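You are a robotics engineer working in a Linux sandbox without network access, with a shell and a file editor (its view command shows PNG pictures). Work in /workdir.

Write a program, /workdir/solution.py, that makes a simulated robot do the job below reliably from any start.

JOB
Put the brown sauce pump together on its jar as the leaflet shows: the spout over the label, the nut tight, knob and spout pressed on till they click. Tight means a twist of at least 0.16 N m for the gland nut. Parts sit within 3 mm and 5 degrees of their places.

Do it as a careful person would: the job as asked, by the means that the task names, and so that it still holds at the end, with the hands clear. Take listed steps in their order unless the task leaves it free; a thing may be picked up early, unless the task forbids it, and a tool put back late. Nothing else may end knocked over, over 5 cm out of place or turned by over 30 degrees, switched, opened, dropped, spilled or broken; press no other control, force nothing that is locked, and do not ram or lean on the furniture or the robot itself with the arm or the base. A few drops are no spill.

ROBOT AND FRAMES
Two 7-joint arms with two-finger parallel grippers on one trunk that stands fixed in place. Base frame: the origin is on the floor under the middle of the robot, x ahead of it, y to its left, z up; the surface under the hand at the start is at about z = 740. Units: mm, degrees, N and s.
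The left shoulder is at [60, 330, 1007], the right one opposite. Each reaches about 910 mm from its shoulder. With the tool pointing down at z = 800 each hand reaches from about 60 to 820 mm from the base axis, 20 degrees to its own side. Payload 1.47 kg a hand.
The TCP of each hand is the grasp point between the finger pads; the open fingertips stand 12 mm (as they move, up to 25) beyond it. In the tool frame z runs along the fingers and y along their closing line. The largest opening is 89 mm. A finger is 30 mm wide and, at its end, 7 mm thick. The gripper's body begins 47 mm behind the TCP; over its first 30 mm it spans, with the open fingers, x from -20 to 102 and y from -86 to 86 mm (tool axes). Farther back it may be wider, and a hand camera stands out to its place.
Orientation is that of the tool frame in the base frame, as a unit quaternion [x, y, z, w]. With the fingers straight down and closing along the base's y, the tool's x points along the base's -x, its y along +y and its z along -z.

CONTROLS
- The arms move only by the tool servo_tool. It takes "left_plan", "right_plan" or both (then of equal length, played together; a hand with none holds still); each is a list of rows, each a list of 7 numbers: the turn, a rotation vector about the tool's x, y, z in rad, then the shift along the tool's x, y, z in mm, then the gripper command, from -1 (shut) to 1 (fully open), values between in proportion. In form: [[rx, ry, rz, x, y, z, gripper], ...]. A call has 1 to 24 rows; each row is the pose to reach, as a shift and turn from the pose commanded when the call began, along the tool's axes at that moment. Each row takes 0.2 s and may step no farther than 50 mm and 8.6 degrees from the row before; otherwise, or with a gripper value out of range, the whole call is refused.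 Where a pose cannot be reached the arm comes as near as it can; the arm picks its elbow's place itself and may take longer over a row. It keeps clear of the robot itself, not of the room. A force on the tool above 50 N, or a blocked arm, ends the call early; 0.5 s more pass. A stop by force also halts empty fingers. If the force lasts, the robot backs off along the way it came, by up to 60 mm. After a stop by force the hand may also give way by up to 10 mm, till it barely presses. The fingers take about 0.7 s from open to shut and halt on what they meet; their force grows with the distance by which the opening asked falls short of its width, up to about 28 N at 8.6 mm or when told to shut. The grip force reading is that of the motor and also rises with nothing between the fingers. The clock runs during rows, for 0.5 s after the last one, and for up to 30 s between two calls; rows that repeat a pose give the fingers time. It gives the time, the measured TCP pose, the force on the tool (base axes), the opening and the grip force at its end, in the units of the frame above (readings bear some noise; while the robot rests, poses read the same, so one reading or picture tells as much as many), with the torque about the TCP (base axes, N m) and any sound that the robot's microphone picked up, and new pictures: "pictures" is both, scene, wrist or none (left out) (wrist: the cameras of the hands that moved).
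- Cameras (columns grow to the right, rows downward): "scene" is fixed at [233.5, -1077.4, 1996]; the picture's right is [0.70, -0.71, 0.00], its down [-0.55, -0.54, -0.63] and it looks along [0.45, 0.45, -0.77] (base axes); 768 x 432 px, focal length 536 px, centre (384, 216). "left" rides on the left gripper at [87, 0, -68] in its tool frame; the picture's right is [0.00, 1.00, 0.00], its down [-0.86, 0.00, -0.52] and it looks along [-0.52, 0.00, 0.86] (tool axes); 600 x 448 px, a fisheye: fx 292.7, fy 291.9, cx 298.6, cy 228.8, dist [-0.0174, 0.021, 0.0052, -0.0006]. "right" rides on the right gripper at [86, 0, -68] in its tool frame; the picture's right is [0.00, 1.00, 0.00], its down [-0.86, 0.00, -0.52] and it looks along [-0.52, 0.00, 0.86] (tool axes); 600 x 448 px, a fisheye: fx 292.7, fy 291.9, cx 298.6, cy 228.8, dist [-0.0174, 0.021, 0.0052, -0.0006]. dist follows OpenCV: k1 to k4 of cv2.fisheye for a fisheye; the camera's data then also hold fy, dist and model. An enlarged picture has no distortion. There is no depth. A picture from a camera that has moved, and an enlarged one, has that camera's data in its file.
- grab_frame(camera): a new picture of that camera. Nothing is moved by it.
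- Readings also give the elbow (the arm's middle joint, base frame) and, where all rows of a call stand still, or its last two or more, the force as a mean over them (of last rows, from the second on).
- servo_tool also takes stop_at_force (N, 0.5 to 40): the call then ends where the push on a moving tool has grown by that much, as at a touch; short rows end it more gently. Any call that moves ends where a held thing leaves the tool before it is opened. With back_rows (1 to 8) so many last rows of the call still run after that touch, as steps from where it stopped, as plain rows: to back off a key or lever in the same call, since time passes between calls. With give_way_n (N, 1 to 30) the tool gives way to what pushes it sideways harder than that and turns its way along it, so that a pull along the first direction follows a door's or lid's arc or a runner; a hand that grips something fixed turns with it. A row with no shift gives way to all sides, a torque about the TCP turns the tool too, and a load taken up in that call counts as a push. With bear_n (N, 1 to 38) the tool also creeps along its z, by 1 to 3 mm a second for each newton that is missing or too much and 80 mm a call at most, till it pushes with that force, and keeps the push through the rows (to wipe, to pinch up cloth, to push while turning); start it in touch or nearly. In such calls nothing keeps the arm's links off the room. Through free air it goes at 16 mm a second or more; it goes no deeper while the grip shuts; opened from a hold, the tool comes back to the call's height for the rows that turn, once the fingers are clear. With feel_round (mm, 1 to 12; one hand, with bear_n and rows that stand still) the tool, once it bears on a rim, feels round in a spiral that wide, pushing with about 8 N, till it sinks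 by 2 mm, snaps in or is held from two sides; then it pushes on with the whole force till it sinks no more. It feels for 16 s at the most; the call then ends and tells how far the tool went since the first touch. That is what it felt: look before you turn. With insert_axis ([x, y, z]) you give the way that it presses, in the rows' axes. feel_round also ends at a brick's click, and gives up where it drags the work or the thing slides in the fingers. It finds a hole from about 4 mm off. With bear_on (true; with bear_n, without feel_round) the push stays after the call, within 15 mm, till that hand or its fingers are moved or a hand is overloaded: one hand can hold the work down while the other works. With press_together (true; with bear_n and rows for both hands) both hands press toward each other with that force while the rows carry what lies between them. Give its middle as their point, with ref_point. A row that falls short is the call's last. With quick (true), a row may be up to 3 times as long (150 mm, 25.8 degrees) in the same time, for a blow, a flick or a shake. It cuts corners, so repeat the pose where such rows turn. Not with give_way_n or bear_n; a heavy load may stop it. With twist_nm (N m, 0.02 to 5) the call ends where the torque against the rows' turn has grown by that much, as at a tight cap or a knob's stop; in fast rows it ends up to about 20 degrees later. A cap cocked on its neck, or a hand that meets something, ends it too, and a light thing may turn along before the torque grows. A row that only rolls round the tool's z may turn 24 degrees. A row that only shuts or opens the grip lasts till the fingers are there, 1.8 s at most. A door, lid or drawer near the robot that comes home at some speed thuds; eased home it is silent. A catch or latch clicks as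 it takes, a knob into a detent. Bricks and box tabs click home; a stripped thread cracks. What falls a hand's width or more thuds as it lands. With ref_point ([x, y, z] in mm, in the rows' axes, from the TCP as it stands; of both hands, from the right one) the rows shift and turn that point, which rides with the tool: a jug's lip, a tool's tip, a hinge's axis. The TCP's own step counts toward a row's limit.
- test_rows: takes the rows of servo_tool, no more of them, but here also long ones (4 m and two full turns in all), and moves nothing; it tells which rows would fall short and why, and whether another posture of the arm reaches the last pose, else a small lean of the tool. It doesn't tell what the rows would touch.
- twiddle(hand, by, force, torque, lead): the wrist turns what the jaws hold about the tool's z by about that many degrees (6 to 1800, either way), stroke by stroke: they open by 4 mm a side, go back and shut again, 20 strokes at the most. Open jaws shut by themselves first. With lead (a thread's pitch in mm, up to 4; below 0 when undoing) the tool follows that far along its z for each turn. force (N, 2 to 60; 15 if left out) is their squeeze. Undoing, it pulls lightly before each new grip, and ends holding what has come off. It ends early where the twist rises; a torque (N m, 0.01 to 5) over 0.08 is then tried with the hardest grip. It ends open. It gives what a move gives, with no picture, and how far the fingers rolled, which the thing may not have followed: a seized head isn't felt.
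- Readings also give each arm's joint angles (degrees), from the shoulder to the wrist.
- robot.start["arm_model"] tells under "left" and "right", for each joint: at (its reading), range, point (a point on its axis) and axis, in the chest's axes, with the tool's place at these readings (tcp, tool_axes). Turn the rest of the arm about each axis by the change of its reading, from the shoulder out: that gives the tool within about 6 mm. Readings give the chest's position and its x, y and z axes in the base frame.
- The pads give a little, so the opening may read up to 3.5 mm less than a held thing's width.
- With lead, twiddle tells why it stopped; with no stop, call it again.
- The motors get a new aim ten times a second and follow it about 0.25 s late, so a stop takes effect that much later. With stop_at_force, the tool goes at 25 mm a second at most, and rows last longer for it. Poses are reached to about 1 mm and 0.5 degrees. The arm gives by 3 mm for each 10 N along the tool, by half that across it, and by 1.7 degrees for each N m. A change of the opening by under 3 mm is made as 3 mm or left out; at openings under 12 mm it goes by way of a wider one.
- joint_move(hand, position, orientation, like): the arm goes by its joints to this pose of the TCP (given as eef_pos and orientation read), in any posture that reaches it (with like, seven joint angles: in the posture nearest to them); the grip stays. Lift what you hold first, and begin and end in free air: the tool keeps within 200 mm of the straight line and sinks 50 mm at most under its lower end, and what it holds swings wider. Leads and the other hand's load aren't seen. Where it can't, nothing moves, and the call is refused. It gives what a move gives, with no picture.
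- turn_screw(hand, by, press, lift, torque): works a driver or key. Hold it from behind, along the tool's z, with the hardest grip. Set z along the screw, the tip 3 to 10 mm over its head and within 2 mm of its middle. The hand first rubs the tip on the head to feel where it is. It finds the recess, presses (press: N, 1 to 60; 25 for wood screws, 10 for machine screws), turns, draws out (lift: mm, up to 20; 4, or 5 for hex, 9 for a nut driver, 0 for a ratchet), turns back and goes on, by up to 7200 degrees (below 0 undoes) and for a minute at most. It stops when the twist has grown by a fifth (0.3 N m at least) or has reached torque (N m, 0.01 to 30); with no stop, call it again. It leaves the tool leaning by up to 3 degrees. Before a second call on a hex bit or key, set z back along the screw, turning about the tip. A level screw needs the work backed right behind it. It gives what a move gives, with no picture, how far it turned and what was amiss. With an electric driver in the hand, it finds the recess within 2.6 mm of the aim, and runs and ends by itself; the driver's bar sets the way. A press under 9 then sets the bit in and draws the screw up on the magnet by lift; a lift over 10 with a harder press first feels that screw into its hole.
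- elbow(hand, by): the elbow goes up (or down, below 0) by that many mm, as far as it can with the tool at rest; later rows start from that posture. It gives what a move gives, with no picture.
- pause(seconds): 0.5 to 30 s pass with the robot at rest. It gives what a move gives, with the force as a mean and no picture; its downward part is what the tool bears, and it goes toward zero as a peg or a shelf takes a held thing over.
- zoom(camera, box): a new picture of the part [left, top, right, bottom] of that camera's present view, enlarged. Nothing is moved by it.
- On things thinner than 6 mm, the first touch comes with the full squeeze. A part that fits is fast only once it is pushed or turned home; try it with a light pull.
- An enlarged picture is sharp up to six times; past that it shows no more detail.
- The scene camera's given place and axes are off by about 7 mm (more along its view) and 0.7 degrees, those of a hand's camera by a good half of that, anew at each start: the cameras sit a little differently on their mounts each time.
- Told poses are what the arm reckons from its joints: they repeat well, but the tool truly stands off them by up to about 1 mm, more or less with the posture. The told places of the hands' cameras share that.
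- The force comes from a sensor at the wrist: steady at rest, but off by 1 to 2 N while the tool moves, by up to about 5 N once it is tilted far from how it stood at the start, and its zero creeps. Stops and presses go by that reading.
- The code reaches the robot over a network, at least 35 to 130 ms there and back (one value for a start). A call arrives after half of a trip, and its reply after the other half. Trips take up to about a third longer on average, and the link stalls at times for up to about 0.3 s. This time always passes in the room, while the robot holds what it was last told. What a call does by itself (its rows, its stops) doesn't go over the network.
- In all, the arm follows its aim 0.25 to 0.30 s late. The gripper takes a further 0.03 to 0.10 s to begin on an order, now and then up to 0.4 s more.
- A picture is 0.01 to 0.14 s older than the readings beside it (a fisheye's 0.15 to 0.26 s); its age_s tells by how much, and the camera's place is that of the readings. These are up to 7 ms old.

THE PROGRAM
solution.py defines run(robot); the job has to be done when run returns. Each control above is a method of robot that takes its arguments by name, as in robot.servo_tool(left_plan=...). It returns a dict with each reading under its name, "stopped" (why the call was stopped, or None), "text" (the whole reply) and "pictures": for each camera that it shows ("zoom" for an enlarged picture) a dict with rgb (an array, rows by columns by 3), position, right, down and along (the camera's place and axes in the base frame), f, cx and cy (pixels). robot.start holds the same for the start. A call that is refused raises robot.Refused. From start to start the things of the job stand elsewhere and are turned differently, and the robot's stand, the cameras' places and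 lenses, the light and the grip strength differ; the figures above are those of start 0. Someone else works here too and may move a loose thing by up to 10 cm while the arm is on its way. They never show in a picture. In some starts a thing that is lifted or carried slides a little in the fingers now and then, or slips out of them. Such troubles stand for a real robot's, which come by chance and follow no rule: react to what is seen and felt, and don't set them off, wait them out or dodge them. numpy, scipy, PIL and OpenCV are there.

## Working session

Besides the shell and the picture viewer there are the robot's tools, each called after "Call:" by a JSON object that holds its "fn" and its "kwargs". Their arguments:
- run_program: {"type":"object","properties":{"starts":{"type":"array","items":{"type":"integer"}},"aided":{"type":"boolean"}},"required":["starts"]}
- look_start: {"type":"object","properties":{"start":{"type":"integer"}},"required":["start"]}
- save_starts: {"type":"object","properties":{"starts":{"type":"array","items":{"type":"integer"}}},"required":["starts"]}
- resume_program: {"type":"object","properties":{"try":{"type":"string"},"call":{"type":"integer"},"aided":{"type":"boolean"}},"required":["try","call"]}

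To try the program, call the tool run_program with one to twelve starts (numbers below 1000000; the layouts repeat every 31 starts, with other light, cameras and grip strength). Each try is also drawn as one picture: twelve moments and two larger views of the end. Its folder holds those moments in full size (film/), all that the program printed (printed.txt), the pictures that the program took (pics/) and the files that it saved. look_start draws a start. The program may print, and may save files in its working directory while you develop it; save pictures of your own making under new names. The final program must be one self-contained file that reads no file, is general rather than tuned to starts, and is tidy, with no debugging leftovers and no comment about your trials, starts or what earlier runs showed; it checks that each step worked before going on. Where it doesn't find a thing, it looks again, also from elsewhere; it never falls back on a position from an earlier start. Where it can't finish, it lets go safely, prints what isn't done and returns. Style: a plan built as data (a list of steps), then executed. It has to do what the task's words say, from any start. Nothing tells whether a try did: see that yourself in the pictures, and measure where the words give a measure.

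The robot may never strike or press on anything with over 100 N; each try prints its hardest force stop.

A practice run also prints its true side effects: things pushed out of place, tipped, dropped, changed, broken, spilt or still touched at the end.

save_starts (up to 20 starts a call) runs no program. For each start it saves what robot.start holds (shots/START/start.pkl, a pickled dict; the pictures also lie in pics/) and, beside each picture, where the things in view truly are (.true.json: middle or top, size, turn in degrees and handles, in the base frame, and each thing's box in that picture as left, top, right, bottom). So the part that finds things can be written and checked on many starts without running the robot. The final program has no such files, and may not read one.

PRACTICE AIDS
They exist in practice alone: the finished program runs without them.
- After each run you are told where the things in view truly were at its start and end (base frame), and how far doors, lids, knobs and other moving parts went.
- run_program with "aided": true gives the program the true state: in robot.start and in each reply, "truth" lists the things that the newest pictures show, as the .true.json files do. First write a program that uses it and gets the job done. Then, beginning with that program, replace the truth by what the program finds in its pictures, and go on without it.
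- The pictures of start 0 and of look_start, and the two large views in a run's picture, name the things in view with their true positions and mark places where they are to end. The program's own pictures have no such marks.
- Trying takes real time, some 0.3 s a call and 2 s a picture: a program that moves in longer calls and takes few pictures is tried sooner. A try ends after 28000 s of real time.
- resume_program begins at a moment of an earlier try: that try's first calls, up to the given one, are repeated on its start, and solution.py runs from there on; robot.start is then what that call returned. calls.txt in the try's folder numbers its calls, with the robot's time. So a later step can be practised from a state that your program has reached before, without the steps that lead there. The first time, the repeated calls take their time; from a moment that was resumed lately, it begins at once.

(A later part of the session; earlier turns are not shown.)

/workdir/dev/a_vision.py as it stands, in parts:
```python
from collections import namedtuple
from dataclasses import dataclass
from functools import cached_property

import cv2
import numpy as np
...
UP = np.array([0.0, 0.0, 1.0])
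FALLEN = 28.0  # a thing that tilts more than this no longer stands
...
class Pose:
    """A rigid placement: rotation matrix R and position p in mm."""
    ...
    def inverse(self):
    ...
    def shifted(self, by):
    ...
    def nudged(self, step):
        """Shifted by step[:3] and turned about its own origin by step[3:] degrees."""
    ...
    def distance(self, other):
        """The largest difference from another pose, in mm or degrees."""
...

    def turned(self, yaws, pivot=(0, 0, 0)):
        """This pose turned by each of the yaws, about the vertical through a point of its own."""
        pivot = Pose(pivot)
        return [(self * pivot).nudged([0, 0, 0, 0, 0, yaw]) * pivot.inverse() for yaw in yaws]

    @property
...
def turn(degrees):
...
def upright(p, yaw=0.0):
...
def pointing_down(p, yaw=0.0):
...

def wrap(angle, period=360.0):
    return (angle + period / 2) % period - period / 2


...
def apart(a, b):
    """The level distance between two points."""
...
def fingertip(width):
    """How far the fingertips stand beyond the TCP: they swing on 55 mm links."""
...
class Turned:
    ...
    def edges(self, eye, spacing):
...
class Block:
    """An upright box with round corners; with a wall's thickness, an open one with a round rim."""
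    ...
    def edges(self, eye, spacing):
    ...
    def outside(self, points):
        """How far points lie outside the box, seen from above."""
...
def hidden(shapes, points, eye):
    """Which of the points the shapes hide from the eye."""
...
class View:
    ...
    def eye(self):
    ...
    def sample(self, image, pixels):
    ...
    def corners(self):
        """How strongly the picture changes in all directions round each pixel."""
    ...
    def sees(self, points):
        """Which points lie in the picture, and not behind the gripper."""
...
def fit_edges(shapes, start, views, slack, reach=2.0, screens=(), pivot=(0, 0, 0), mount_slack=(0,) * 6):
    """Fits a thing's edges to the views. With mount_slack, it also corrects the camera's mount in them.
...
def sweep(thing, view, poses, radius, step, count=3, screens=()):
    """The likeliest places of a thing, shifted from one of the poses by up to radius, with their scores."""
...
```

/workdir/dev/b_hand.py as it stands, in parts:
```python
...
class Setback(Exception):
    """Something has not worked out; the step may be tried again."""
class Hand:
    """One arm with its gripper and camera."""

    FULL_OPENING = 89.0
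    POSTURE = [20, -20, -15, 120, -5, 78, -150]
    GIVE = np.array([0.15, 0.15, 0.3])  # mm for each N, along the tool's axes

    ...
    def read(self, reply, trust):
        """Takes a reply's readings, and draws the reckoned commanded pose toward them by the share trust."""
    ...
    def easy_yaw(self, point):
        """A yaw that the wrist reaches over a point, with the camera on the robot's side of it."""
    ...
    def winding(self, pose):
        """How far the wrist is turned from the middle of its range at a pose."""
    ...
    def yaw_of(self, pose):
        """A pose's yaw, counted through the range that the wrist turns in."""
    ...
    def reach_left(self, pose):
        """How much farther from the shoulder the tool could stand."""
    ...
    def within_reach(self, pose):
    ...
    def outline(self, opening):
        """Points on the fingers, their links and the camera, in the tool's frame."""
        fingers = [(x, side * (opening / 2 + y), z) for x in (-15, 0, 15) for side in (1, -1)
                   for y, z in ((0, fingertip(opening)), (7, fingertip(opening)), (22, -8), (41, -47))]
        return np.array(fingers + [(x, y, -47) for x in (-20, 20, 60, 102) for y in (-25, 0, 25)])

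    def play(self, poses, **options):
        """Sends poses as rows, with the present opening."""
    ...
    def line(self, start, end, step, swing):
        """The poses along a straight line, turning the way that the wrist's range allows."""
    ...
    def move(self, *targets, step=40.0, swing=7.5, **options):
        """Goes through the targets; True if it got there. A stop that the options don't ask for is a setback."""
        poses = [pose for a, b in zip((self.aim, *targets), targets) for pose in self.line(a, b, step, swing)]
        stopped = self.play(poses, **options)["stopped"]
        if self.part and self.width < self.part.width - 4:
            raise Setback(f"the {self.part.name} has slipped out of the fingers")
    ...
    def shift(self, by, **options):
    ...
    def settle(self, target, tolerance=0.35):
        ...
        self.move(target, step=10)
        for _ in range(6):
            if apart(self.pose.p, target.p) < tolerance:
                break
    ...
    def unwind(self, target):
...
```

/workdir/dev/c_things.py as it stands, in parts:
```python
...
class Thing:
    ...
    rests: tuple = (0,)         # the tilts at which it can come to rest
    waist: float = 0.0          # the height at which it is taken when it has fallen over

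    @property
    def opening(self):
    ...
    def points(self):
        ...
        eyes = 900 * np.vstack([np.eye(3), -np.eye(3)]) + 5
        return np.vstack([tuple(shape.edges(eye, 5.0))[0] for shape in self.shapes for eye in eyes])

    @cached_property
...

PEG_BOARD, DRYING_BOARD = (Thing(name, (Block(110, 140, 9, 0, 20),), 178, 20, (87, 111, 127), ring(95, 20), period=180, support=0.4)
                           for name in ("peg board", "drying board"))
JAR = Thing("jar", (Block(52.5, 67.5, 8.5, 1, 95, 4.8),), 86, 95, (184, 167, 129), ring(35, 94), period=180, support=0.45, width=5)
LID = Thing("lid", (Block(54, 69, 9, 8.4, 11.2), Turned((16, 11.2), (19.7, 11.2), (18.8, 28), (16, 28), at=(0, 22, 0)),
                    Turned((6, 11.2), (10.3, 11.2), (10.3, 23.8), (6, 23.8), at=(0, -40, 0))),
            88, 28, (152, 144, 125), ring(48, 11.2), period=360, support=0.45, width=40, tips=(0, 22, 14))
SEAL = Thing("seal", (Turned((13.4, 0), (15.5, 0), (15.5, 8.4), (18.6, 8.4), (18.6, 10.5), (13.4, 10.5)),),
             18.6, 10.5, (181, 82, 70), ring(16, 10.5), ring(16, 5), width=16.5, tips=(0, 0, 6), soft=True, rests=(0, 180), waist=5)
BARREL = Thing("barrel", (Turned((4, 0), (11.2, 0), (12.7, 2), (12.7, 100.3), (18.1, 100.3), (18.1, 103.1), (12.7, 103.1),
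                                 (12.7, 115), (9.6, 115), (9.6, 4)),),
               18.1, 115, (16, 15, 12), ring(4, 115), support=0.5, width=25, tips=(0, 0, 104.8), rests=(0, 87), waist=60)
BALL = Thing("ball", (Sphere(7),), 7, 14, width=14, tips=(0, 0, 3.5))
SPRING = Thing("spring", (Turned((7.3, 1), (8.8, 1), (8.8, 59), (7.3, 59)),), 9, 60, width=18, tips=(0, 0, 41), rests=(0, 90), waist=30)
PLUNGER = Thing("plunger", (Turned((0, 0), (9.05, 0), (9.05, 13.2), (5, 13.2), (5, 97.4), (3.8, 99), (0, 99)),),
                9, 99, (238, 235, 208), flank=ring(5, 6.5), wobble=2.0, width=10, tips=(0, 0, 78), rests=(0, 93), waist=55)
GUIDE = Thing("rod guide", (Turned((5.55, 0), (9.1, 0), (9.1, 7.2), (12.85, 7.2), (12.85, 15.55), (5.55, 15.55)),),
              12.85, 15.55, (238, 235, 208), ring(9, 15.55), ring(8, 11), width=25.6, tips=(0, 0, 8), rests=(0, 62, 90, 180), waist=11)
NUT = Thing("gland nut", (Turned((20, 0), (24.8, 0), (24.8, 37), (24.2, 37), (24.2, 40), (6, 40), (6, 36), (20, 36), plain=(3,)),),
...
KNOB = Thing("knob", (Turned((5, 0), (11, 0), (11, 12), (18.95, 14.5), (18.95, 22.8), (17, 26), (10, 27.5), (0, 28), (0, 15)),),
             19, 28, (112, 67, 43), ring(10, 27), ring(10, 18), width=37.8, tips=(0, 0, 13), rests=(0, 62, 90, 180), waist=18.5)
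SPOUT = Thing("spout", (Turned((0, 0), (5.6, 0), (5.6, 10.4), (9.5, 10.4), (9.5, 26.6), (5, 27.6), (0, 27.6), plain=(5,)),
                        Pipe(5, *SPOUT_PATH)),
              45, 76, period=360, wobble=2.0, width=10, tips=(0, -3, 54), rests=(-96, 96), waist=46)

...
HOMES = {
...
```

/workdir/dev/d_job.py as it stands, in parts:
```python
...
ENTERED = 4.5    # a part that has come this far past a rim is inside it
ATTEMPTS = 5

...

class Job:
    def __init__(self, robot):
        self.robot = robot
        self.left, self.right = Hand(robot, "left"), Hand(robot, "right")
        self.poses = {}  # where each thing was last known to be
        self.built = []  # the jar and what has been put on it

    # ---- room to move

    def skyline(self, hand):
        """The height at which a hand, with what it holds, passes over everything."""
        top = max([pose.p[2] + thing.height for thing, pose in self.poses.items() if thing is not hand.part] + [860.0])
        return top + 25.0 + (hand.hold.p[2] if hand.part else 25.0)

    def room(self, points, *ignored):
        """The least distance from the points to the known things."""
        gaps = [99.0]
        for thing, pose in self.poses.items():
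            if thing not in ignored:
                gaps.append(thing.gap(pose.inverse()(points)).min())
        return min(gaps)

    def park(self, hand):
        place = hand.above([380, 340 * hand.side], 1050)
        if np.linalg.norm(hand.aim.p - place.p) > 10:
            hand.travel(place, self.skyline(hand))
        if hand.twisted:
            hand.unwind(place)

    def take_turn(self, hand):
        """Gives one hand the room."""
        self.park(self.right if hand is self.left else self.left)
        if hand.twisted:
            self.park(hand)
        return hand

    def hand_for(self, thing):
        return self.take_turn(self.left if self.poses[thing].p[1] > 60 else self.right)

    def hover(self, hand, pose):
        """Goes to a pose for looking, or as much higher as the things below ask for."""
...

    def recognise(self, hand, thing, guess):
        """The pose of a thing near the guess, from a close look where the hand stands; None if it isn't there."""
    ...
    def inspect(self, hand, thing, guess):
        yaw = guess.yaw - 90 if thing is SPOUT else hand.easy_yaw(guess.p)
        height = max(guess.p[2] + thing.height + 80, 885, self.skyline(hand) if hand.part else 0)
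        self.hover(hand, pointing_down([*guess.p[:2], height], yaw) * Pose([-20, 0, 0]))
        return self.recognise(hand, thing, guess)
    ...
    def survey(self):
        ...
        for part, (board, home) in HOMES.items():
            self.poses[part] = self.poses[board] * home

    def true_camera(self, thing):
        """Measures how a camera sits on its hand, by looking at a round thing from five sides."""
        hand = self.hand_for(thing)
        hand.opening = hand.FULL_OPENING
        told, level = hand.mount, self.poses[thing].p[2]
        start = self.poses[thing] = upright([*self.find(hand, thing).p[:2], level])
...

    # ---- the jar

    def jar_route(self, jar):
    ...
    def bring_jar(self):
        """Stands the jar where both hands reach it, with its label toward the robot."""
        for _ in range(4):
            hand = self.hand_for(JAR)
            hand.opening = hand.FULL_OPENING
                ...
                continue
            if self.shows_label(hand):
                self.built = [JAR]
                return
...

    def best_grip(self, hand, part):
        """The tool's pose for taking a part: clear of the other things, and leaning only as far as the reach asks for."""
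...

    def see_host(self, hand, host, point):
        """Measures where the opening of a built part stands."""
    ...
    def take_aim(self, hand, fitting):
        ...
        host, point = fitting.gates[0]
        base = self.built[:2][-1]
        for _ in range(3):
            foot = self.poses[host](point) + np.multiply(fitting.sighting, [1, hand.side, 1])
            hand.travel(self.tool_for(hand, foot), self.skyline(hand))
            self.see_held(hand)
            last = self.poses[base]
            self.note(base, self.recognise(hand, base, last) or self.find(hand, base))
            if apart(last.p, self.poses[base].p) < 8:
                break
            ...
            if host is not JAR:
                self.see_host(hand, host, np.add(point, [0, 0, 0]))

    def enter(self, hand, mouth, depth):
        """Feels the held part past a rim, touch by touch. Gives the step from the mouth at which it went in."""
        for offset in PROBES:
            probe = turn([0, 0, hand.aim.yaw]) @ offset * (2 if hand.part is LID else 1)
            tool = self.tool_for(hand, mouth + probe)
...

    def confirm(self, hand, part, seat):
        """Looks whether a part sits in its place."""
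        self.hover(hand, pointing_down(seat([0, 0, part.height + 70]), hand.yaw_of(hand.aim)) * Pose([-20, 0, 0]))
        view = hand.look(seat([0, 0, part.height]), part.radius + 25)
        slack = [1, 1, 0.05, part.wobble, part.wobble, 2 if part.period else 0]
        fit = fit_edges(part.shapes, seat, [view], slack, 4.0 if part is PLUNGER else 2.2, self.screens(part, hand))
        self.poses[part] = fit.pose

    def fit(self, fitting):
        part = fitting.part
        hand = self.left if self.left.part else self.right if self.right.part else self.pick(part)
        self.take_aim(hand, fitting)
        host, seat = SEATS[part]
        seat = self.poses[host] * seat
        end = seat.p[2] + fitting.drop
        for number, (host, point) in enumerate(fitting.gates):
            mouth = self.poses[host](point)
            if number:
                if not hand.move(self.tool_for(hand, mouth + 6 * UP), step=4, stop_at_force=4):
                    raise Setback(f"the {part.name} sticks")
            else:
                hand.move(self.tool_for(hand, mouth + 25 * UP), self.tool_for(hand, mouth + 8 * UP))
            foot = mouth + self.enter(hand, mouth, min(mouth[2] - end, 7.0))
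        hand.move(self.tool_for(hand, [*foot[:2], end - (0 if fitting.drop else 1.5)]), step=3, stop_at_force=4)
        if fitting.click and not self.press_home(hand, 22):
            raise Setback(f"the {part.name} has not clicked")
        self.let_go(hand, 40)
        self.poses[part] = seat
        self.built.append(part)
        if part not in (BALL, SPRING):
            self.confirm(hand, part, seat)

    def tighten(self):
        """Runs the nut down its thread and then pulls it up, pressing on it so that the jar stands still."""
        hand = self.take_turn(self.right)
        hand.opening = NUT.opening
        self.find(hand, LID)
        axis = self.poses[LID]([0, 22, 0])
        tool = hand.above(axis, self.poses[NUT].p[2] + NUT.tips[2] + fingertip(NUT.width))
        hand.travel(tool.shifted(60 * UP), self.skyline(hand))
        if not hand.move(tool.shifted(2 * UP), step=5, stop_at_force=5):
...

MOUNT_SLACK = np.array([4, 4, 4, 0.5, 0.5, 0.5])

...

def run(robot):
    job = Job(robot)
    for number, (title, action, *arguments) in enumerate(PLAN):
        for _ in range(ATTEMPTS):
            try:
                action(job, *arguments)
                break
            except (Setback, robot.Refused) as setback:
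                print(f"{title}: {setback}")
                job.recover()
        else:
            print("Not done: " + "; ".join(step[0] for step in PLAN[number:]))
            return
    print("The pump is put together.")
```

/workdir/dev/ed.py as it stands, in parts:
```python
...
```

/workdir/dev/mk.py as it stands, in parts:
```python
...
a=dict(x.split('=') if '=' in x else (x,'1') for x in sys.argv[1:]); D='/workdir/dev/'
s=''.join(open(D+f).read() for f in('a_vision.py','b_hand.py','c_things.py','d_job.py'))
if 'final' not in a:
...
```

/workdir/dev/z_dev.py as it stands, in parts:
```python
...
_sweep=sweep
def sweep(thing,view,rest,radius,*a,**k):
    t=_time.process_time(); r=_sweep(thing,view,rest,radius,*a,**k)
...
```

```bash
cd /workdir/dev; cat > p5.py <<'E'
from ed import *
sub('a_vision.py','from functools import cached_property\n','from functools import cached_property\nfrom itertools import product\n',
'''def wrap(angle''','''def leaning(p, yaw, lean):
    """A tool that points down and then leans about its closing line; a positive lean raises the camera."""
    return pointing_down(p, yaw) * Pose(R=turn([0, lean, 0]))


def wrap(angle''')
sub('c_things.py','''        return np.vstack([tuple(shape.edges(eye, 5.0))[0] for shape in self.shapes for eye in eyes])
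''','''        return np.vstack([[0, 0, 0]] + [tuple(shape.edges(eye, 5.0))[0] for shape in self.shapes for eye in eyes])

    @cached_property
    def marks(self):
        """The points at which a picture of it shows corners."""
        if not isinstance(self.shapes[0], Block):
            return self.points
        beyond = np.abs(self.points[1:, :2]) > self.shapes[0].core[:2] + 0.1
        return np.vstack([self.points[1:][beyond[:, 0] == beyond[:, 1]], *(ring(8, 0) + hole for hole in self.holes)])
''','''    waist: float = 0.0          # the height at which it is taken when it has fallen over
''','''    waist: float = 0.0          # the height at which it is taken when it has fallen over
    holes: tuple = ()           # a board's holes and pegs
''')
between('c_things.py','PEG_BOARD, DRYING_BOARD = (','JAR = Thing','''PEG_BOARD = Thing("peg board", (Block(110, 140, 9, 0, 20),), 178, 20, (87, 111, 127), ring(95, 20), period=180,
                  holes=((55, 0, 20), (55, 0, 35), (55, 90, 20), (-55, 101, 20)))
DRYING_BOARD = Thing("drying board", (Block(110, 140, 9, 0, 20),), 178, 20, (87, 111, 127), ring(95, 20), period=180,
                     holes=((50, -90, 20), (-50, -100, 20)))
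''')
sub('c_things.py','period=360, support=0.45, width=40','period=360, support=0.5, width=40',
'ring(16, 5), width','ring(16, 5), support=0.75, width',
'ring(4, 115), support=0.5,','ring(4, 115), support=0.55,',
'ring(8, 11), width','ring(8, 11), support=0.75, width',
'ring(10, 18), width','ring(10, 18), support=0.75, width',
'9, 60, width=18','9, 60, support=0.65, width=18',
'7, 14, width=14','7, 14, support=0.65, width=14',
'flank=ring(5, 6.5), wobble=2.0','flank=ring(5, 6.5), wobble=2.0, support=0.65',
'period=360, wobble=2.0,','period=360, wobble=2.0, support=0.65,')
sub('b_hand.py','''        """Points on the fingers, their links and the camera, in the tool's frame."""''','''        """Points on the fingers, their links, the camera and the wrist, in the tool's frame."""''',
'''        return np.array(fingers + [(x, y, -47) for x in (-20, 20, 60, 102) for y in (-25, 0, 25)])
''','''        body = [(x, y, z) for x, z in ((-20, -47), (20, -47), (60, -47), (102, -47), (-40, -110), (-45, -200)) for y in (-25, 0, 25)]
        return np.array(fingers + body)

    def hang(self, pose):
        """How far the hand and what it holds reach below the TCP at a pose."""
        points = np.vstack([self.outline(0), self.hold(self.part.points)]) if self.part else self.outline(0)
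        return -(points @ pose.R[2]).min()

    @property
    def emptied(self):
        """Whether the fingers have closed farther than the held thing allows."""
        return bool(self.part) and self.width < self.part.width - 4
''',
'''        poses = [pose for a, b in zip((self.aim, *targets), targets) for pose in self.line(a, b, step, swing)]
''','''        if self.part:
            step, swing = min(step, self.CARRYING_STEP), min(swing, 5.0)
        poses = [pose for a, b in zip((self.aim, *targets), targets) for pose in self.line(a, b, step, swing)]
''','if self.part and self.width < self.part.width - 4:','if self.emptied:',
'''    POSTURE =''','''    CARRYING_STEP = 10.0  # mm a row
    LEANS = (-28, 75)     # how far it may lean close above the table
    POSTURE =''')
between('d_job.py','class Job:','    def recognise(','''class Job:
    def __init__(self, robot):
        self.robot = robot
        self.left, self.right = Hand(robot, "left"), Hand(robot, "right")
        self.poses = {}    # where each thing was last known to be
        self.astray = {}   # the parts that may lie anyhow, with the point at which they were let go or lost
        self.built = []    # the jar and what has been put on it
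        self.depth = None  # the x of the table's near edge and of the leaflet's foot
        self.setbacks = 0  # in the present step; choices vary more with each

    # ---- room to move

    def skyline(self, hand, target):
        """The height at which a hand, with what it holds, passes over everything on its way to a pose."""
        top = max([pose(thing.points)[:, 2].max() for thing, pose in self.poses.items() if thing is not hand.part] + [860.0])
        return top + 22.0 + max(hand.hang(hand.aim), hand.hang(target))

    def floor(self, points):
        """The height of the table, board or lid under each point."""
        levels = np.full(len(points), TABLE)
        for thing in (PEG_BOARD, DRYING_BOARD, *self.built[1:2]):
            pose, plate = self.poses[thing], thing.shapes[0]
            levels[plate.outside(pose.inverse()(points)) < 1.5] = pose.p[2] + plate.top
        return levels

    def room(self, points, *ignored):
        """The least distance from the points to the known things and to the leaflet, which leans away."""
        gaps = [(self.depth[1] + (points[:, 2] - TABLE) / 3 - points[:, 0]).min()]
        for thing, pose in self.poses.items():
            if thing not in ignored and thing not in self.astray:
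                gaps.append(thing.gap(pose.inverse()(points)).min())
        return min(gaps)

    def travel(self, hand, target):
        hand.travel(target, self.skyline(hand, target))

    def park(self, hand):
        place = hand.above([380, 340 * hand.side], 1050)
        if hand.aim.distance(place) > 10:
            self.travel(hand, place)
        if hand.twisted:
            with suppress(self.robot.Refused):
                hand.unwind(place)

    def take_turn(self, hand):
        """Gives one hand the room."""
        self.park(self.right if hand is self.left else self.left)
        if hand.twisted:
            self.park(hand)
        return hand

    def hand_for(self, point):
        return self.take_turn(self.left if point[1] > 60 else self.right)

    def hover(self, hand, pose):
        """Goes to a pose for looking, or as much higher as the things below ask for."""
        pose = hand.within_reach(pose)
        while self.room(pose(hand.outline(hand.opening)), hand.part) < 15:
            pose = hand.within_reach(pose.shifted(10 * UP))
        self.travel(hand, pose)

    # ---- finding things

    def screens(self, thing, hand):
        """What may hide a thing from a hand's camera."""
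        others = [(other.shapes, self.poses[other]) for other in self.built if other is not thing]
        return others + ([(hand.part.shapes, hand.pose * hand.hold)] if hand.part else [])

    def note(self, thing, pose):
        """Records a thing's pose; what rides on it goes along."""
        riders = [part for part, (board, _) in HOMES.items() if board is thing and part not in self.built]
        if thing in self.built[:2]:
            riders = self.built
        change = pose * self.poses[thing].inverse()
        for rider in riders:
            self.poses[rider] = change * self.poses[rider]
        self.poses[thing] = pose
        self.astray.pop(thing, None)

''')
sub('a_vision.py','from dataclasses import','from contextlib import suppress\nfrom dataclasses import')
sub('d_job.py','''        height = max(guess.p[2] + thing.height + 80, 885, self.skyline(hand) if hand.part else 0)
''','''        height = max(guess.p[2] + thing.height + 80, 885, self.skyline(hand, pointing_down(guess.p)) if hand.part else 0)
''','''            self.poses[part] = self.poses[board] * home
''','''            self.poses[part] = self.poses[board] * home
        self.depth = self.poses[DRYING_BOARD].p[0] + np.array([-430.0, 175.0])
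''','''        hand = self.hand_for(thing)
        hand.opening = hand.FULL_OPENING
        told''','''        hand = self.hand_for(self.poses[thing].p)
        hand.opening = hand.FULL_OPENING
        told''')
sub('d_job.py','''    # ---- the jar
''','''    # ---- parts that are not where they were

    def overview(self, point):
        hand = self.hand_for(point)
        hand.opening = hand.FULL_OPENING
        self.hover(hand, hand.above(point, 1050))
        return hand.look()

    def see_board(self, board):
        """Measures anew where a board lies."""
        last = self.poses[board]
        view = self.overview(last.p)
        for _, pose in sweep(board, view, last.turned(range(-45, 46, 3)), 120, 5, 1):
            fit = fit_edges(board.shapes, pose, [view], [5, 5, 0, 0, 0, 3], 6)
            if fit.support > board.support:
                self.note(board, fit.pose)

    def leads(self, view, part):
        """Where a view shows something that is not accounted for and might be the part, the likeliest first."""
        known = np.zeros(view.rgb.shape[:2], np.uint8)
        for thing, pose in self.poses.items():
            if thing is not part:
                for pixel in view.pixels(pose(thing.marks)).astype(int).tolist():
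                    cv2.circle(known, pixel, 10, 1, -1)
        span = np.arange(-220, 221, 4.0)
        grid = np.array([[x, y, 0] for x in span for y in span]) + [*view.eye[:2], 0]
        grid = grid[(self.depth[0] < grid[:, 0]) & (grid[:, 0] < self.depth[1])]
        grid[:, 2] = self.floor(grid)
        jar = self.poses[JAR].inverse()
        grid = grid[view.sees(grid) & ~hidden(JAR.shapes, jar(grid), jar(view.eye))]
        pixels = view.pixels(grid)
        weights = np.where(view.sample(known, pixels)[:, 0], 0.1, 1.0)
        strengths = np.minimum(view.sample(view.corners(), pixels)[:, 0] / 10, 1) ** 0.3 * weights
        leads = []
        for _ in range(5):
            k = strengths.argmax()
            for score, pose in sweep(part, view, part.resting(grid[k]), part.size + 4, np.clip(part.size / 12, 1.5, 4), 1):
                leads.append((score * strengths[k], pose(part.middle)))
            strengths[np.linalg.norm(grid - grid[k], axis=1) < max(part.size, 20)] = 0
        return sorted(leads, key=lambda lead: -lead[0])

    def examine(self, part, point, expected):
        """The pose of a part near a point, however it lies, from four close views; None if it isn't there."""
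        hand = self.hand_for(point)
        hand.opening = hand.FULL_OPENING
        levels = np.unique(self.floor(point + np.vstack([ring(0.7 * part.size, 0), [0, 0, 0]])))
        views = []
        for turned in (0, 20, 80, 100):
            tool = pointing_down(point + UP * (95 + 0.6 * part.height), hand.easy_yaw(point) + turned * hand.side)
            self.hover(hand, tool * Pose([-20, 0, 0]))
            views.append(hand.look(point, part.size + 25))
        screens, spin, options = self.screens(part, hand), 0 if part is BALL else 6, []

        def refine(pose, views, rise, lean, reach=2.5):
            return fit_edges(part.shapes, pose, views, [3, 3, rise, lean, lean, spin], reach, screens, part.middle)

        for order in (views, views[::-1]):
            starts = [pose for pose in expected if apart(pose(part.middle), point) < 25 and order is views]
            for level in levels:
                rests = part.resting(np.r_[point[:2], level])
                starts += [pose for _, pose in sweep(part, order[0], rests, 20, max(part.size / 45, 1.5), 3, screens)]
            for pose in starts:
                options.append((0.0, refine(pose, views, 0, 0)))
                if part is not BALL:
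                    fit = refine(refine(refine(pose, order[:1], 1, 6).pose, order[:2], 6, 6, 3.0).pose, views, 6, 6)
                    points = fit.pose(part.points)
                    options.append((0.05 + 0.01 * min(abs((points[:, 2] - self.floor(points)).min()), 10), fit))
        options = [(fit.count * (fit.support - doubt - 0.3), fit.pose) for doubt, fit in options if fit.support > 0.62 * part.support]
        return max(options, key=lambda option: option[0])[1] if options else None

    def places_to_try(self, part, start, expected):
        """Where a part may have got to from a point: a place that it fits into, or whatever views of the table suggest."""
        yield from (pose(part.middle) for pose in expected if apart(pose(part.middle), start) < 30)
        weaker = []
        for station in [start] + sorted(product((380, 600), (-330, -110, 130, 380)), key=lambda s: apart(s, start)):
            leads = self.leads(self.overview(station), part)
            yield from (point for merit, point in leads[:2] if merit > 0.15)
            weaker += leads
        yield from (point for _, point in sorted(weaker, key=lambda lead: -lead[0])[:16])

    def search(self, part):
        """Finds a part that has fallen or has been moved."""
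        start = self.astray.get(part, self.poses[part].p)
        expected, tried = [self.poses[part], self.seat(part)], []
        for point in self.places_to_try(part, start, expected):
            if all(apart(point, other) > 12 for other in tried):
                tried.append(point)
                pose = self.examine(part, point, expected)
                if pose:
                    return pose
        raise Setback(f"the {part.name} is not to be seen")

    def locate(self, part):
        """Looks for a loose part: where it was, where its board has got to, and then everywhere."""
        def in_place():
            hand = self.hand_for(self.poses[part].p)
            hand.opening = part.opening
            return self.inspect(hand, part, self.poses[part])

        pose = None if part in self.astray else in_place()
        if not pose:
            for board in (DRYING_BOARD, PEG_BOARD):
                self.see_board(board)
            self.find(self.hand_for(self.poses[JAR].p), self.base)
            pose = None if part in self.astray else in_place()
        self.note(part, pose or self.search(part))
        return self.poses[part]

    # ---- the jar
''')
sub('d_job.py','hand = self.hand_for(JAR)','hand = self.hand_for(self.poses[JAR].p)','for _ in range(4):\n            hand = self.hand_for','for _ in range(6):\n            hand = self.hand_for',
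'''            if self.shows_label(hand):
                self.built''','''            labelled = self.shows_label(hand)
            if self.find(hand, JAR).distance(jar) > 6:
                continue
            if labelled:
                self.built''')
between('d_job.py','    def best_grip(','    def see_host(','''    def ease(self, hand, part, tool):
        """How well a hand can take a part at a pose: within its reach, and clear of the other things."""
        outline = np.vstack([tool(hand.outline(part.opening)), tool(hand.outline(part.width))])
        room = self.room(outline, part, PEG_BOARD, DRYING_BOARD, LID)
        sunk = max((self.floor(outline) + 1 - outline[:, 2]).max(), 0)
        return (3 * min(hand.reach_left(tool.shifted(35 * UP)), 12) + 2 * min(room, 10) - 8 * sunk
                - 3 * max(abs(hand.winding(tool)) - 145, 0) + np.random.uniform(0, 3 * self.setbacks))

    def best_grip(self, hand, part):
        """The tool's pose for taking a standing part by its top, leaning only as far as the reach asks for."""
        pose, options = self.poses[part], []
        tips = pose(part.tips)
        for turned, along in product([0] if part is SPOUT else range(0, 281, 20), (0, -9, 9)):
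            yaw = -90 if part is SPOUT else hand.easy_yaw(tips) + turned * hand.side - pose.yaw
            for lean in sorted(range(-27, 28, 3), key=abs):
                tool = pose * leaning(part.tips, yaw, lean) * Pose([along, 0, -fingertip(part.width)])
                tool = tool.shifted(UP * 15 * abs(np.sin(np.radians(lean))))
                options.append((self.ease(hand, part, tool) - 0.3 * abs(lean) - 0.03 * turned - 2 * abs(along), tool))
                if hand.reach_left(tool.shifted(35 * UP)) > 12:
                    break
        return max(options, key=lambda option: option[0])[1]

    def righting_lean(self, hand, part, tool, hold):
        """The lean that stands a held part up, or else lays it from its head on its side, or else leaves it as it is."""
        present = np.degrees(np.arctan2(tool.R[2, 0], -tool.R[2, 2]))
        wanted = np.degrees(np.arctan2(hold.R[0, 2], -hold.R[2, 2]))
        if part is SPOUT and hand.side * hold.R[2, 0] < 0:  # upright, it would face the wrong way for this arm
            return present
        if hand.LEANS[0] <= wanted <= hand.LEANS[1]:
            return wanted
        return hand.LEANS[1] if abs(wrap(wanted - present)) > 135 else present

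    def side_grip(self, part):
        """The hand and pose for taking a fallen part, so that leaning the hand stands it up or comes nearest to that."""
        pose, options = self.poses[part], []
        toward_top = np.degrees(np.arctan2(-pose.R[1, 2], -pose.R[0, 2]))
        turns = range(0, 360, 30) if pose.tilt > 165 else (0, 180)
        for hand, turned, lean, along in product((self.left, self.right), turns, range(-28, 29, 7), (-7, 0, 6, 11)):
            tool = leaning(pose([0, 0, part.waist]), toward_top + turned, lean) * Pose([-along, 0, 10 - fingertip(part.width)])
            fingers = tool(hand.outline(part.width))
            short = np.clip((self.floor(fingers) + 1.5 - fingers[:, 2]).max() / np.cos(np.radians(lean)), 0, 8)
            tool = tool * Pose([0, 0, -short])
            hold = tool.inverse() * pose
            tilt = (leaning([0, 0, 0], 0, self.righting_lean(hand, part, tool, hold)) * hold).tilt
            merit = -0.4 * tilt - 6 * max(short - 5, 0) - 0.4 * abs(along) - 0.1 * abs(lean) + 0.02 * hand.side * pose.p[1]
            options.append((merit + self.ease(hand, part, tool), hand, tool))
        return max(options, key=lambda option: option[0])[1:]

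    def close_on(self, hand, thing, grip, height):
        """Comes down on a thing from this height and shuts the fingers on it."""
        self.hover(hand, grip.shifted(UP * height))
        if not hand.move(hand.within_reach(grip.shifted(UP * height)), grip.shifted(2 * UP), step=5, stop_at_force=5):
            raise Setback(f"the fingers met something above the {thing.name}")
        hand.settle(grip)
        opening = hand.opening
        hand.open_to(0)
        if not thing.width - 4 < hand.width < thing.width + 4:
            hand.open_to(opening)
            raise Setback(f"the fingers missed the {thing.name}")
        hand.part, hand.hold = thing, hand.pose.inverse() * self.poses[thing]

    def pick(self, part):
        """Takes a part, first standing it up if it has fallen over. Gives the hand, or None if it is in its seat."""
        for _ in range(6):
            pose = self.locate(part)
            if part.mismatch(pose, self.seat(part)) < 2.5:
                return None
            if pose.tilt < FALLEN:
                hand = self.hand_for(pose.p)
                hand.opening = part.opening
                self.close_on(hand, part, self.best_grip(hand, part), part.height - part.tips[2] + 17)
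                hand.shift(pose.R @ UP * 30, step=8)
                return hand
            self.astray[part] = pose(part.middle)
            hand, grip = self.side_grip(part)
            self.take_turn(hand).opening = part.opening
            self.close_on(hand, part, grip, 45)
            if part is SPOUT and self.righting_lean(hand, part, grip, hand.hold) > 45:  # it can't stand on the table
                return hand
            self.set_down(hand)
        raise Setback(f"the {part.name} does not stay on its feet")

    def let_go(self, hand, way):
        """Opens the fingers and draws them back."""
        part = hand.part
        self.poses[part], hand.part = hand.pose * hand.hold, None
        hand.open_to(part.opening)
        hand.move(hand.within_reach(hand.aim * Pose([0, 0, -way])), step=15)

    def set_down(self, hand):
        """Puts the held part on a free spot of the table, standing if the hold allows it."""
        part = hand.part
        tool = leaning([0, 0, 0], 90 * hand.side, self.righting_lean(hand, part, hand.aim, hand.hold))
        points = tool(np.vstack([hand.outline(part.opening), hand.hold(part.points)]))
        spots = [np.array([x, y * hand.side, TABLE + hand.hang(tool)]) for x in range(340, 461, 20) for y in range(130, 421, 20)]
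        spot = max(spots, key=lambda p: min(self.room(points + p, part), p[0] - self.depth[0] - 30, 70) - 0.05 * abs(p[1]))
        above = tool.shifted(spot + 50 * UP)
        self.travel(hand, Pose([*spot[:2], self.skyline(hand, above)], turn([0, 0, tool.yaw - hand.aim.yaw]) @ hand.aim.R))
        self.travel(hand, above)
        hand.move(tool.shifted(spot + 12 * UP))
        hand.move(tool.shifted(spot - 12 * UP), step=1.2, stop_at_force=2.5)
        self.astray[part] = (hand.pose * hand.hold)(part.middle)
        self.let_go(hand, 50)

    # ---- putting a part in

    @property
    def base(self):
        """What the work is measured from: the jar, or the lid once that is on."""
        return self.built[:2][-1]

    def seat(self, part):
        host, seat = SEATS[part]
        return self.poses[host] * seat

    def tool_for(self, hand, foot):
        """The tool's pose that holds the part upright with its foot at a point, turned as the jar is."""
        if hand.part.period:
            return upright(foot, self.poses[self.base].yaw) * hand.hold.inverse()
        return upright(foot, hand.easy_yaw(foot) - hand.hold.inverse().yaw) * hand.hold.inverse()

    def see_held(self, hand):
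        """Measures how the part sits in the fingers. It is taken to have slid only where the picture says so."""
        part = hand.part
        if part.soft:
            return
        view = hand.look((hand.pose * hand.hold)(part.middle), part.size + 10)
        view.tool = Pose()
        spin = 1.0 if part.period else 0.0
        lean = 1.0 if part.height > 50 or part.period else 0.0
        pivot = hand.hold.inverse()([0, 0, 15])
        fit = fit_edges(part.shapes, hand.hold, [view], [1, 0.3, 0.03, 0.02, lean, spin], 1.6, pivot=pivot)
        if fit.support < part.support + 0.2:
            for slide, swing in product((0, 4, 8), (0, -5, 5)):
                start = hand.hold.turned_about(pivot, [0, swing, 0]).shifted(-slide * hand.pose.R[2])
                other = fit_edges(part.shapes, start, [view], [2, 0.3, 2, 3 * spin + 0.02, 3, 3 * spin], 3.0, pivot=pivot)
                fit = other if other.support > fit.support + 0.05 else fit
        if fit.support < 0.85 * part.support:
            raise Setback(f"the {part.name} does not sit in the fingers as it was taken")
        hand.hold = fit.pose

''')
sub('a_vision.py','''    def turned(self, yaws, pivot=(0, 0, 0)):
        """This pose turned by each of the yaws, about the vertical through a point of its own."""
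        pivot = Pose(pivot)
        return [(self * pivot).nudged([0, 0, 0, 0, 0, yaw]) * pivot.inverse() for yaw in yaws]
''','''    def turned_about(self, pivot, degrees):
        """Turned about a point that is given in its own frame."""
        return (self * Pose(pivot)).nudged([0, 0, 0, *degrees]) * Pose(pivot).inverse()

    def turned(self, yaws, pivot=(0, 0, 0)):
        """This pose turned by each of the yaws."""
        return [self.turned_about(pivot, [0, 0, yaw]) for yaw in yaws]
''')
sub('d_job.py','''        base = self.built[:2][-1]
        for _ in range(3):''','''        for _ in range(3):''','''            hand.travel(self.tool_for(hand, foot), self.skyline(hand))''','''            self.travel(hand, self.tool_for(hand, foot))''',
'''            last = self.poses[base]
            self.note(base, self.recognise(hand, base, last) or self.find(hand, base))
            if apart(last.p, self.poses[base].p) < 8:''','''            last = self.poses[self.base]
            self.note(self.base, self.recognise(hand, self.base, last) or self.find(hand, self.base))
            if apart(last.p, self.poses[self.base].p) < 8:''','np.add(point, [0, 0, 0])','point',
'''        for offset in PROBES:
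            probe = turn([0, 0, hand.aim.yaw]) @ offset * (2 if hand.part is LID else 1)''','''        for offset in PROBES + np.random.uniform(-0.3, 0.3, 3) * [1, 1, 0] * min(self.setbacks, 1):
            probe = turn([0, 0, hand.aim.yaw]) @ offset * (2 if hand.part is LID else 1)''')
between('d_job.py','    def confirm(','MOUNT_SLACK = ','''    def confirm(self, hand, part, seat):
        """Looks whether a part sits in its place, and measures it there."""
        for turned in (0, 40):
            yaw = hand.easy_yaw(seat.p) + turned * hand.side
            self.hover(hand, pointing_down(seat([0, 0, part.height + 70]), yaw) * Pose([-20, 0, 0]))
            view = hand.look(seat([0, 0, part.height]), part.radius + 25)
            slack = [1, 1, 0.05, part.wobble, part.wobble, 2 if part.period else 0]
            fit = fit_edges(part.shapes, seat, [view], slack, 4.0 if part is PLUNGER else 2.2, self.screens(part, hand))
            if fit.support > 0.9 * part.support and apart(fit.pose.p, seat.p) < 2.8:
                return self.note(part, fit.pose)
        self.astray[part] = seat(part.middle)
        raise Setback(f"the {part.name} does not sit in its place")

    def insert(self, hand, fitting):
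        """Takes the held part past its rims and down to its seat, and lets it go."""
        part = fitting.part
        self.take_aim(hand, fitting)
        seat = self.seat(part)
        end = seat.p[2] + fitting.drop
        for number, (host, point) in enumerate(fitting.gates):
            mouth = self.poses[host](point)
            if not number:
                hand.move(self.tool_for(hand, mouth + 25 * UP))
            if not hand.move(self.tool_for(hand, mouth + 7 * UP), step=4, stop_at_force=4):
                raise Setback(f"the {part.name} has met something on its way")
            foot = mouth + self.enter(hand, mouth, min(mouth[2] - end, 7.0))
        hand.move(self.tool_for(hand, [*foot[:2], end - (0 if fitting.drop else 1.5)]), step=3, stop_at_force=4)
        home = self.press_home(hand, 22) if fitting.click else True
        self.let_go(hand, 40)
        if not home:
            self.astray[part] = seat(part.middle)
            raise Setback(f"the {part.name} has not clicked")
        if part in (BALL, SPRING):
            self.note(part, seat)
        else:
            self.confirm(hand, part, seat)

    def fit(self, fitting):
        hand = self.left if self.left.part else self.right if self.right.part else self.pick(fitting.part)
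        if hand:
            self.insert(hand, fitting)
        self.built.append(fitting.part)

    def tighten(self):
        """Runs the nut down its thread and then pulls it up, pressing on it so that the jar stands still."""
        hand = self.take_turn(self.right)
        hand.opening = NUT.opening
        seat = self.find(hand, LID) * TIGHT_NUT
        self.close_on(hand, NUT, hand.above(seat.p, self.poses[NUT].p[2] + NUT.tips[2] + fingertip(NUT.width)), 60)
        hand.part, hand.opening = None, NUT.opening + 5
        for _ in range(3):
            if hand.read(self.robot.twiddle(hand=hand.name, by=1800, lead=2, torque=0.12), 1.0)["stopped"]:
                break
        tight = False
        for _ in range(4):
            hand.move(hand.above(hand.aim.p, hand.aim.p[2]))
            hand.open_to(0)
            stroke = hand.play([hand.aim * Pose(R=turn([0, 0, 2.5 * k])) for k in range(1, 25)], bear_n=12, twist_nm=TWIST)
            tight = "torque" in (stroke["stopped"] or "") and hand.width > NUT.width - 4
            hand.open_to(NUT.opening)
            if tight:
                break
        hand.shift(70 * UP)
        if not tight:
            raise Setback("the nut does not get tight")
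        self.confirm(hand, NUT, self.find(hand, LID) * TIGHT_NUT)

    def stand_clear(self):
        for hand in (self.left, self.right):
            self.park(hand)

    def recover(self, start_afresh):
        """Makes ready for another attempt. A part that is still held is kept, or put down to be taken anew."""
        for hand in (self.left, self.right):
            hand.rest(1.5)
            if hand.part is JAR:
                self.let_go(hand, 40)
            if hand.part and not hand.emptied and start_afresh:
                with suppress(Setback, self.robot.Refused):
                    self.set_down(hand)
            if hand.emptied:
                self.astray[hand.part], hand.part = (hand.pose * hand.hold)(hand.part.middle), None


TWIST = 0.3  # N m
TIGHT_NUT = Pose([0, 22, 20])  # in the lid's frame
''')
s=open('/workdir/dev/d_job.py').read(); i=s.index('def run(robot):')
open('/workdir/dev/d_job.py','w').write(s[:i]+'''def run(robot):
    job = Job(robot)
    for number, (title, action, *arguments) in enumerate(PLAN):
        for job.setbacks in range(ATTEMPTS):
            try:
                action(job, *arguments)
                break
            except (Setback, robot.Refused) as setback:
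                print(f"{title}: {setback}")
                with suppress(Setback, robot.Refused):
                    job.recover(start_afresh=job.setbacks % 2 == 1)
        else:
            with suppress(Setback, robot.Refused):
                job.stand_clear()
            print("Not done: " + "; ".join(step[0] for step in PLAN[number:]))
            return
    print("The pump is put together.")
''')
sub('d_job.py','ATTEMPTS = 5','ATTEMPTS = 6')
E
python3 p5.py; cd ..; python3 dev/mk.py; python3 -m pyflakes solution.py 2>&1 | head
```

```text
python3.13: No module named pyflakes
```

```bash
cd /workdir/dev; cat >> z_dev.py <<'E'
def pd(p): return f'{p.p} tilt {p.tilt:.0f} yaw {p.yaw:.0f}'
def tr(part): t=ST['T'].get(KEY[part.name]); return f"TRUE {t['centre']} tilt {t['tilt']}" if t else 'TRUE ?'
spy(Job,'leads',lambda s,r,v,part:f'{part.name} eye {v.eye.round()} '+' '.join(f'{m:.2f}{p.round()}' for m,p in r)+tr(part))
spy(Job,'side_grip',lambda s,r,part:f'{r[0].name} yaw {r[0].yaw_of(r[1]):.0f} hold {(r[1].inverse()*s.poses[part])([0,0,part.waist])} lean {np.degrees(np.arctan2(r[1].R[2,0],-r[1].R[2,2])):.0f} -> {s.righting_lean(r[0],part,r[1],r[1].inverse()*s.poses[part]):.0f}')
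_ex=Job.examine
def _examine(s,part,point,expected):
    global fit_edges
    loud=fit_edges; fits=[]
    def quiet(sh,st,views,*a,**k):
        f=_fit(sh,st,views,*a,**k)
        if len(views)==4: fits.append((f,views))
        return f
    fit_edges=quiet; t=_time.process_time()
    try: r=_ex(s,part,point,expected)
    finally: fit_edges=loud
    ST['n']+=1
    if fits:
        f,views=[x for x in fits if x[0].pose is r][0] if r else max(fits,key=lambda x:x[0].support)
        tile(f"v{ST['n']:03d}_{KEY[part.name]}_examine.jpg",[overlay(v,[(part.shapes,f.pose)],400) for v in(views[0],views[3])],2)
        pickle.dump(([(w.lens,vars(w.tool),vars(w.mount),w.width) for w in views],KEY[part.name],vars(Pose(point)),{t.name:vars(p) for t,p in s.poses.items()},[t.name for t in s.built],ST['T']),open(f"x{ST['n']:03d}_{KEY[part.name]}.pkl",'wb'))
    log(f"   examine v{ST['n']} {part.name} at {point.round()} ->",f"{'OK' if r else 'none'} {f.pose(part.middle)} tilt {f.pose.tilt:.0f} sup {f.support:.2f} n {f.count}" if fits else 'nothing',tr(part),'%.0fs'%(_time.process_time()-t))
    return r
Job.examine=_examine
_ld=Job.leads
def _leads(s,v,part):
    global sweep
    loud=sweep; sweep=_sweep
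    try: r=_ld(s,v,part)
    finally: sweep=loud
    ST['n']+=1; im=v.rgb.copy()
    for m,p in r: cv2.circle(im,tuple(v.pixels(p).astype(int).tolist()),int(4+20*m),(255,0,255),1)
    cv2.imwrite(f"v{ST['n']:03d}_{KEY[part.name]}_leads.jpg",im[:,:,::-1]); return r
Job.leads=_leads
E
sed -i "s/^def sweep(thing,view,rest,radius,\*a,\*\*k):/def sweep(thing,view,rest,radius,*a,**k):\n    if len(rest)>40 and radius==20 or sys._getframe(1).f_code.co_name=='examine': return _sweep(thing,view,rest,radius,*a,**k)/" z_dev.py
cat > e19.py <<'E'
DROPS={}
_play=Hand.play
def play(s,poses,**o):
    if not DROPS:
        rng=np.random.default_rng(int(s.robot.start['pictures']['scene']['rgb'].sum())+SALT); DROPS['x']=0
        for t in ALL[1:11]:
            d=rng.uniform(25,430); u=rng.uniform()
            if u<SHARE.get(KEY[t.name],SHARE.get('*',0)): DROPS[t.name]=d
        log('DROPS',DROPS)
    n=s.part.name if s.part else None
    if n in DROPS and not o:
        for i,(a,b) in enumerate(zip([s.aim]+poses,poses)):
            DROPS[n]-=np.linalg.norm(a.p-b.p)
            if DROPS[n]<0:
                del DROPS[n]; k=max(0,i-10)
                if k: _play(s,poses[:k])
                steps=[s.aim.inverse()*p for p in poses[k:i+3]]; g=2*(s.part.opening)/89-1
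                rows=[[*Rotation.from_matrix(q.R).as_rotvec().tolist(),*q.p.tolist(),-1 if j+k<i else g] for j,q in enumerate(steps)]
                s.read(s.robot.servo_tool(**{s.name+'_plan':rows}),1.0); s.opening=s.part.opening; _play(s,[s.aim]); s.opening=0
                log('!! DROPPED',n,(s.pose*s.hold).p); return _play(s,[s.aim])
    return _play(s,poses,**o)
Hand.play=play
E
(cat e19.py; echo "SALT=0; SHARE={'*':0.45}") > e19a.py
cat > sm.py <<'E'
"""short summary of the logs of a run number"""
import sys,glob,re
for d in sorted(glob.glob(f'/workdir/runs/{sys.argv[1]}_start{sys.argv[2] if len(sys.argv)>2 else "*"}'),key=lambda d:int(d.split('start')[1])):
    print('#####',d.split('/')[-1]); step=''; touches=0; o=[]; seen=set()
    for l in (x for x in open(d+"/log.txt") if x[0]=="[" or "Error" in x and not print(x)):
        t,l=(l.rstrip().split("] ",1)+[""])[:2]; t+=']'; s=re.sub(r'\s+',' ',l.strip())
        if s.startswith('=='): step=s[3:]; touches=0
        elif s.startswith('. touch'):
            touches+=1
            if len(s.split(']')[-1])>3: print(t,step,'|',s[:170])
        elif ' see_held ' in s:
            m=re.search(r'(v\d+) see_held (\w+) sup (\S+).*TRUE.*tilt (\d+)',s)
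            if m and m[1] not in seen and (float(m[3])<0.7 or int(m[4])>2): print(t,step,'| held',m[1],m[3],'tilt',m[4])
            if m: seen.add(m[1])
        elif s.startswith('enter'): o+=[f"{step.split()[2] if step.split()[1]=='the' else step}:{touches}"]*(touches>0); touches=0
        elif s.startswith(('!!','Traceback','END')) or 'Error' in s: print(t,s[:170]) if 'slipped out' not in s else 0
        elif s.startswith(('examine','side_grip')): print(t,'  ',s[:170])
        elif s.startswith('WORLD'):
            n=s.split()[1]
            if n not in step and not(n=='jar' and 'jar' in step): print(t,step,'|',s[:150])
        elif s.startswith('. ') and not re.search(r"heard: (thud|snap)[a-z, ]*'\]|twiddle|torque grew|joint_move",s): print(t,step,'|',re.sub(r'servo_tool|Tz \S+','',s)[:200])
    print('   touches',' '.join(o))
E
cd ..; python3 dev/mk.py keep=0 tail=e19a.py
```

```text
(no output)
```

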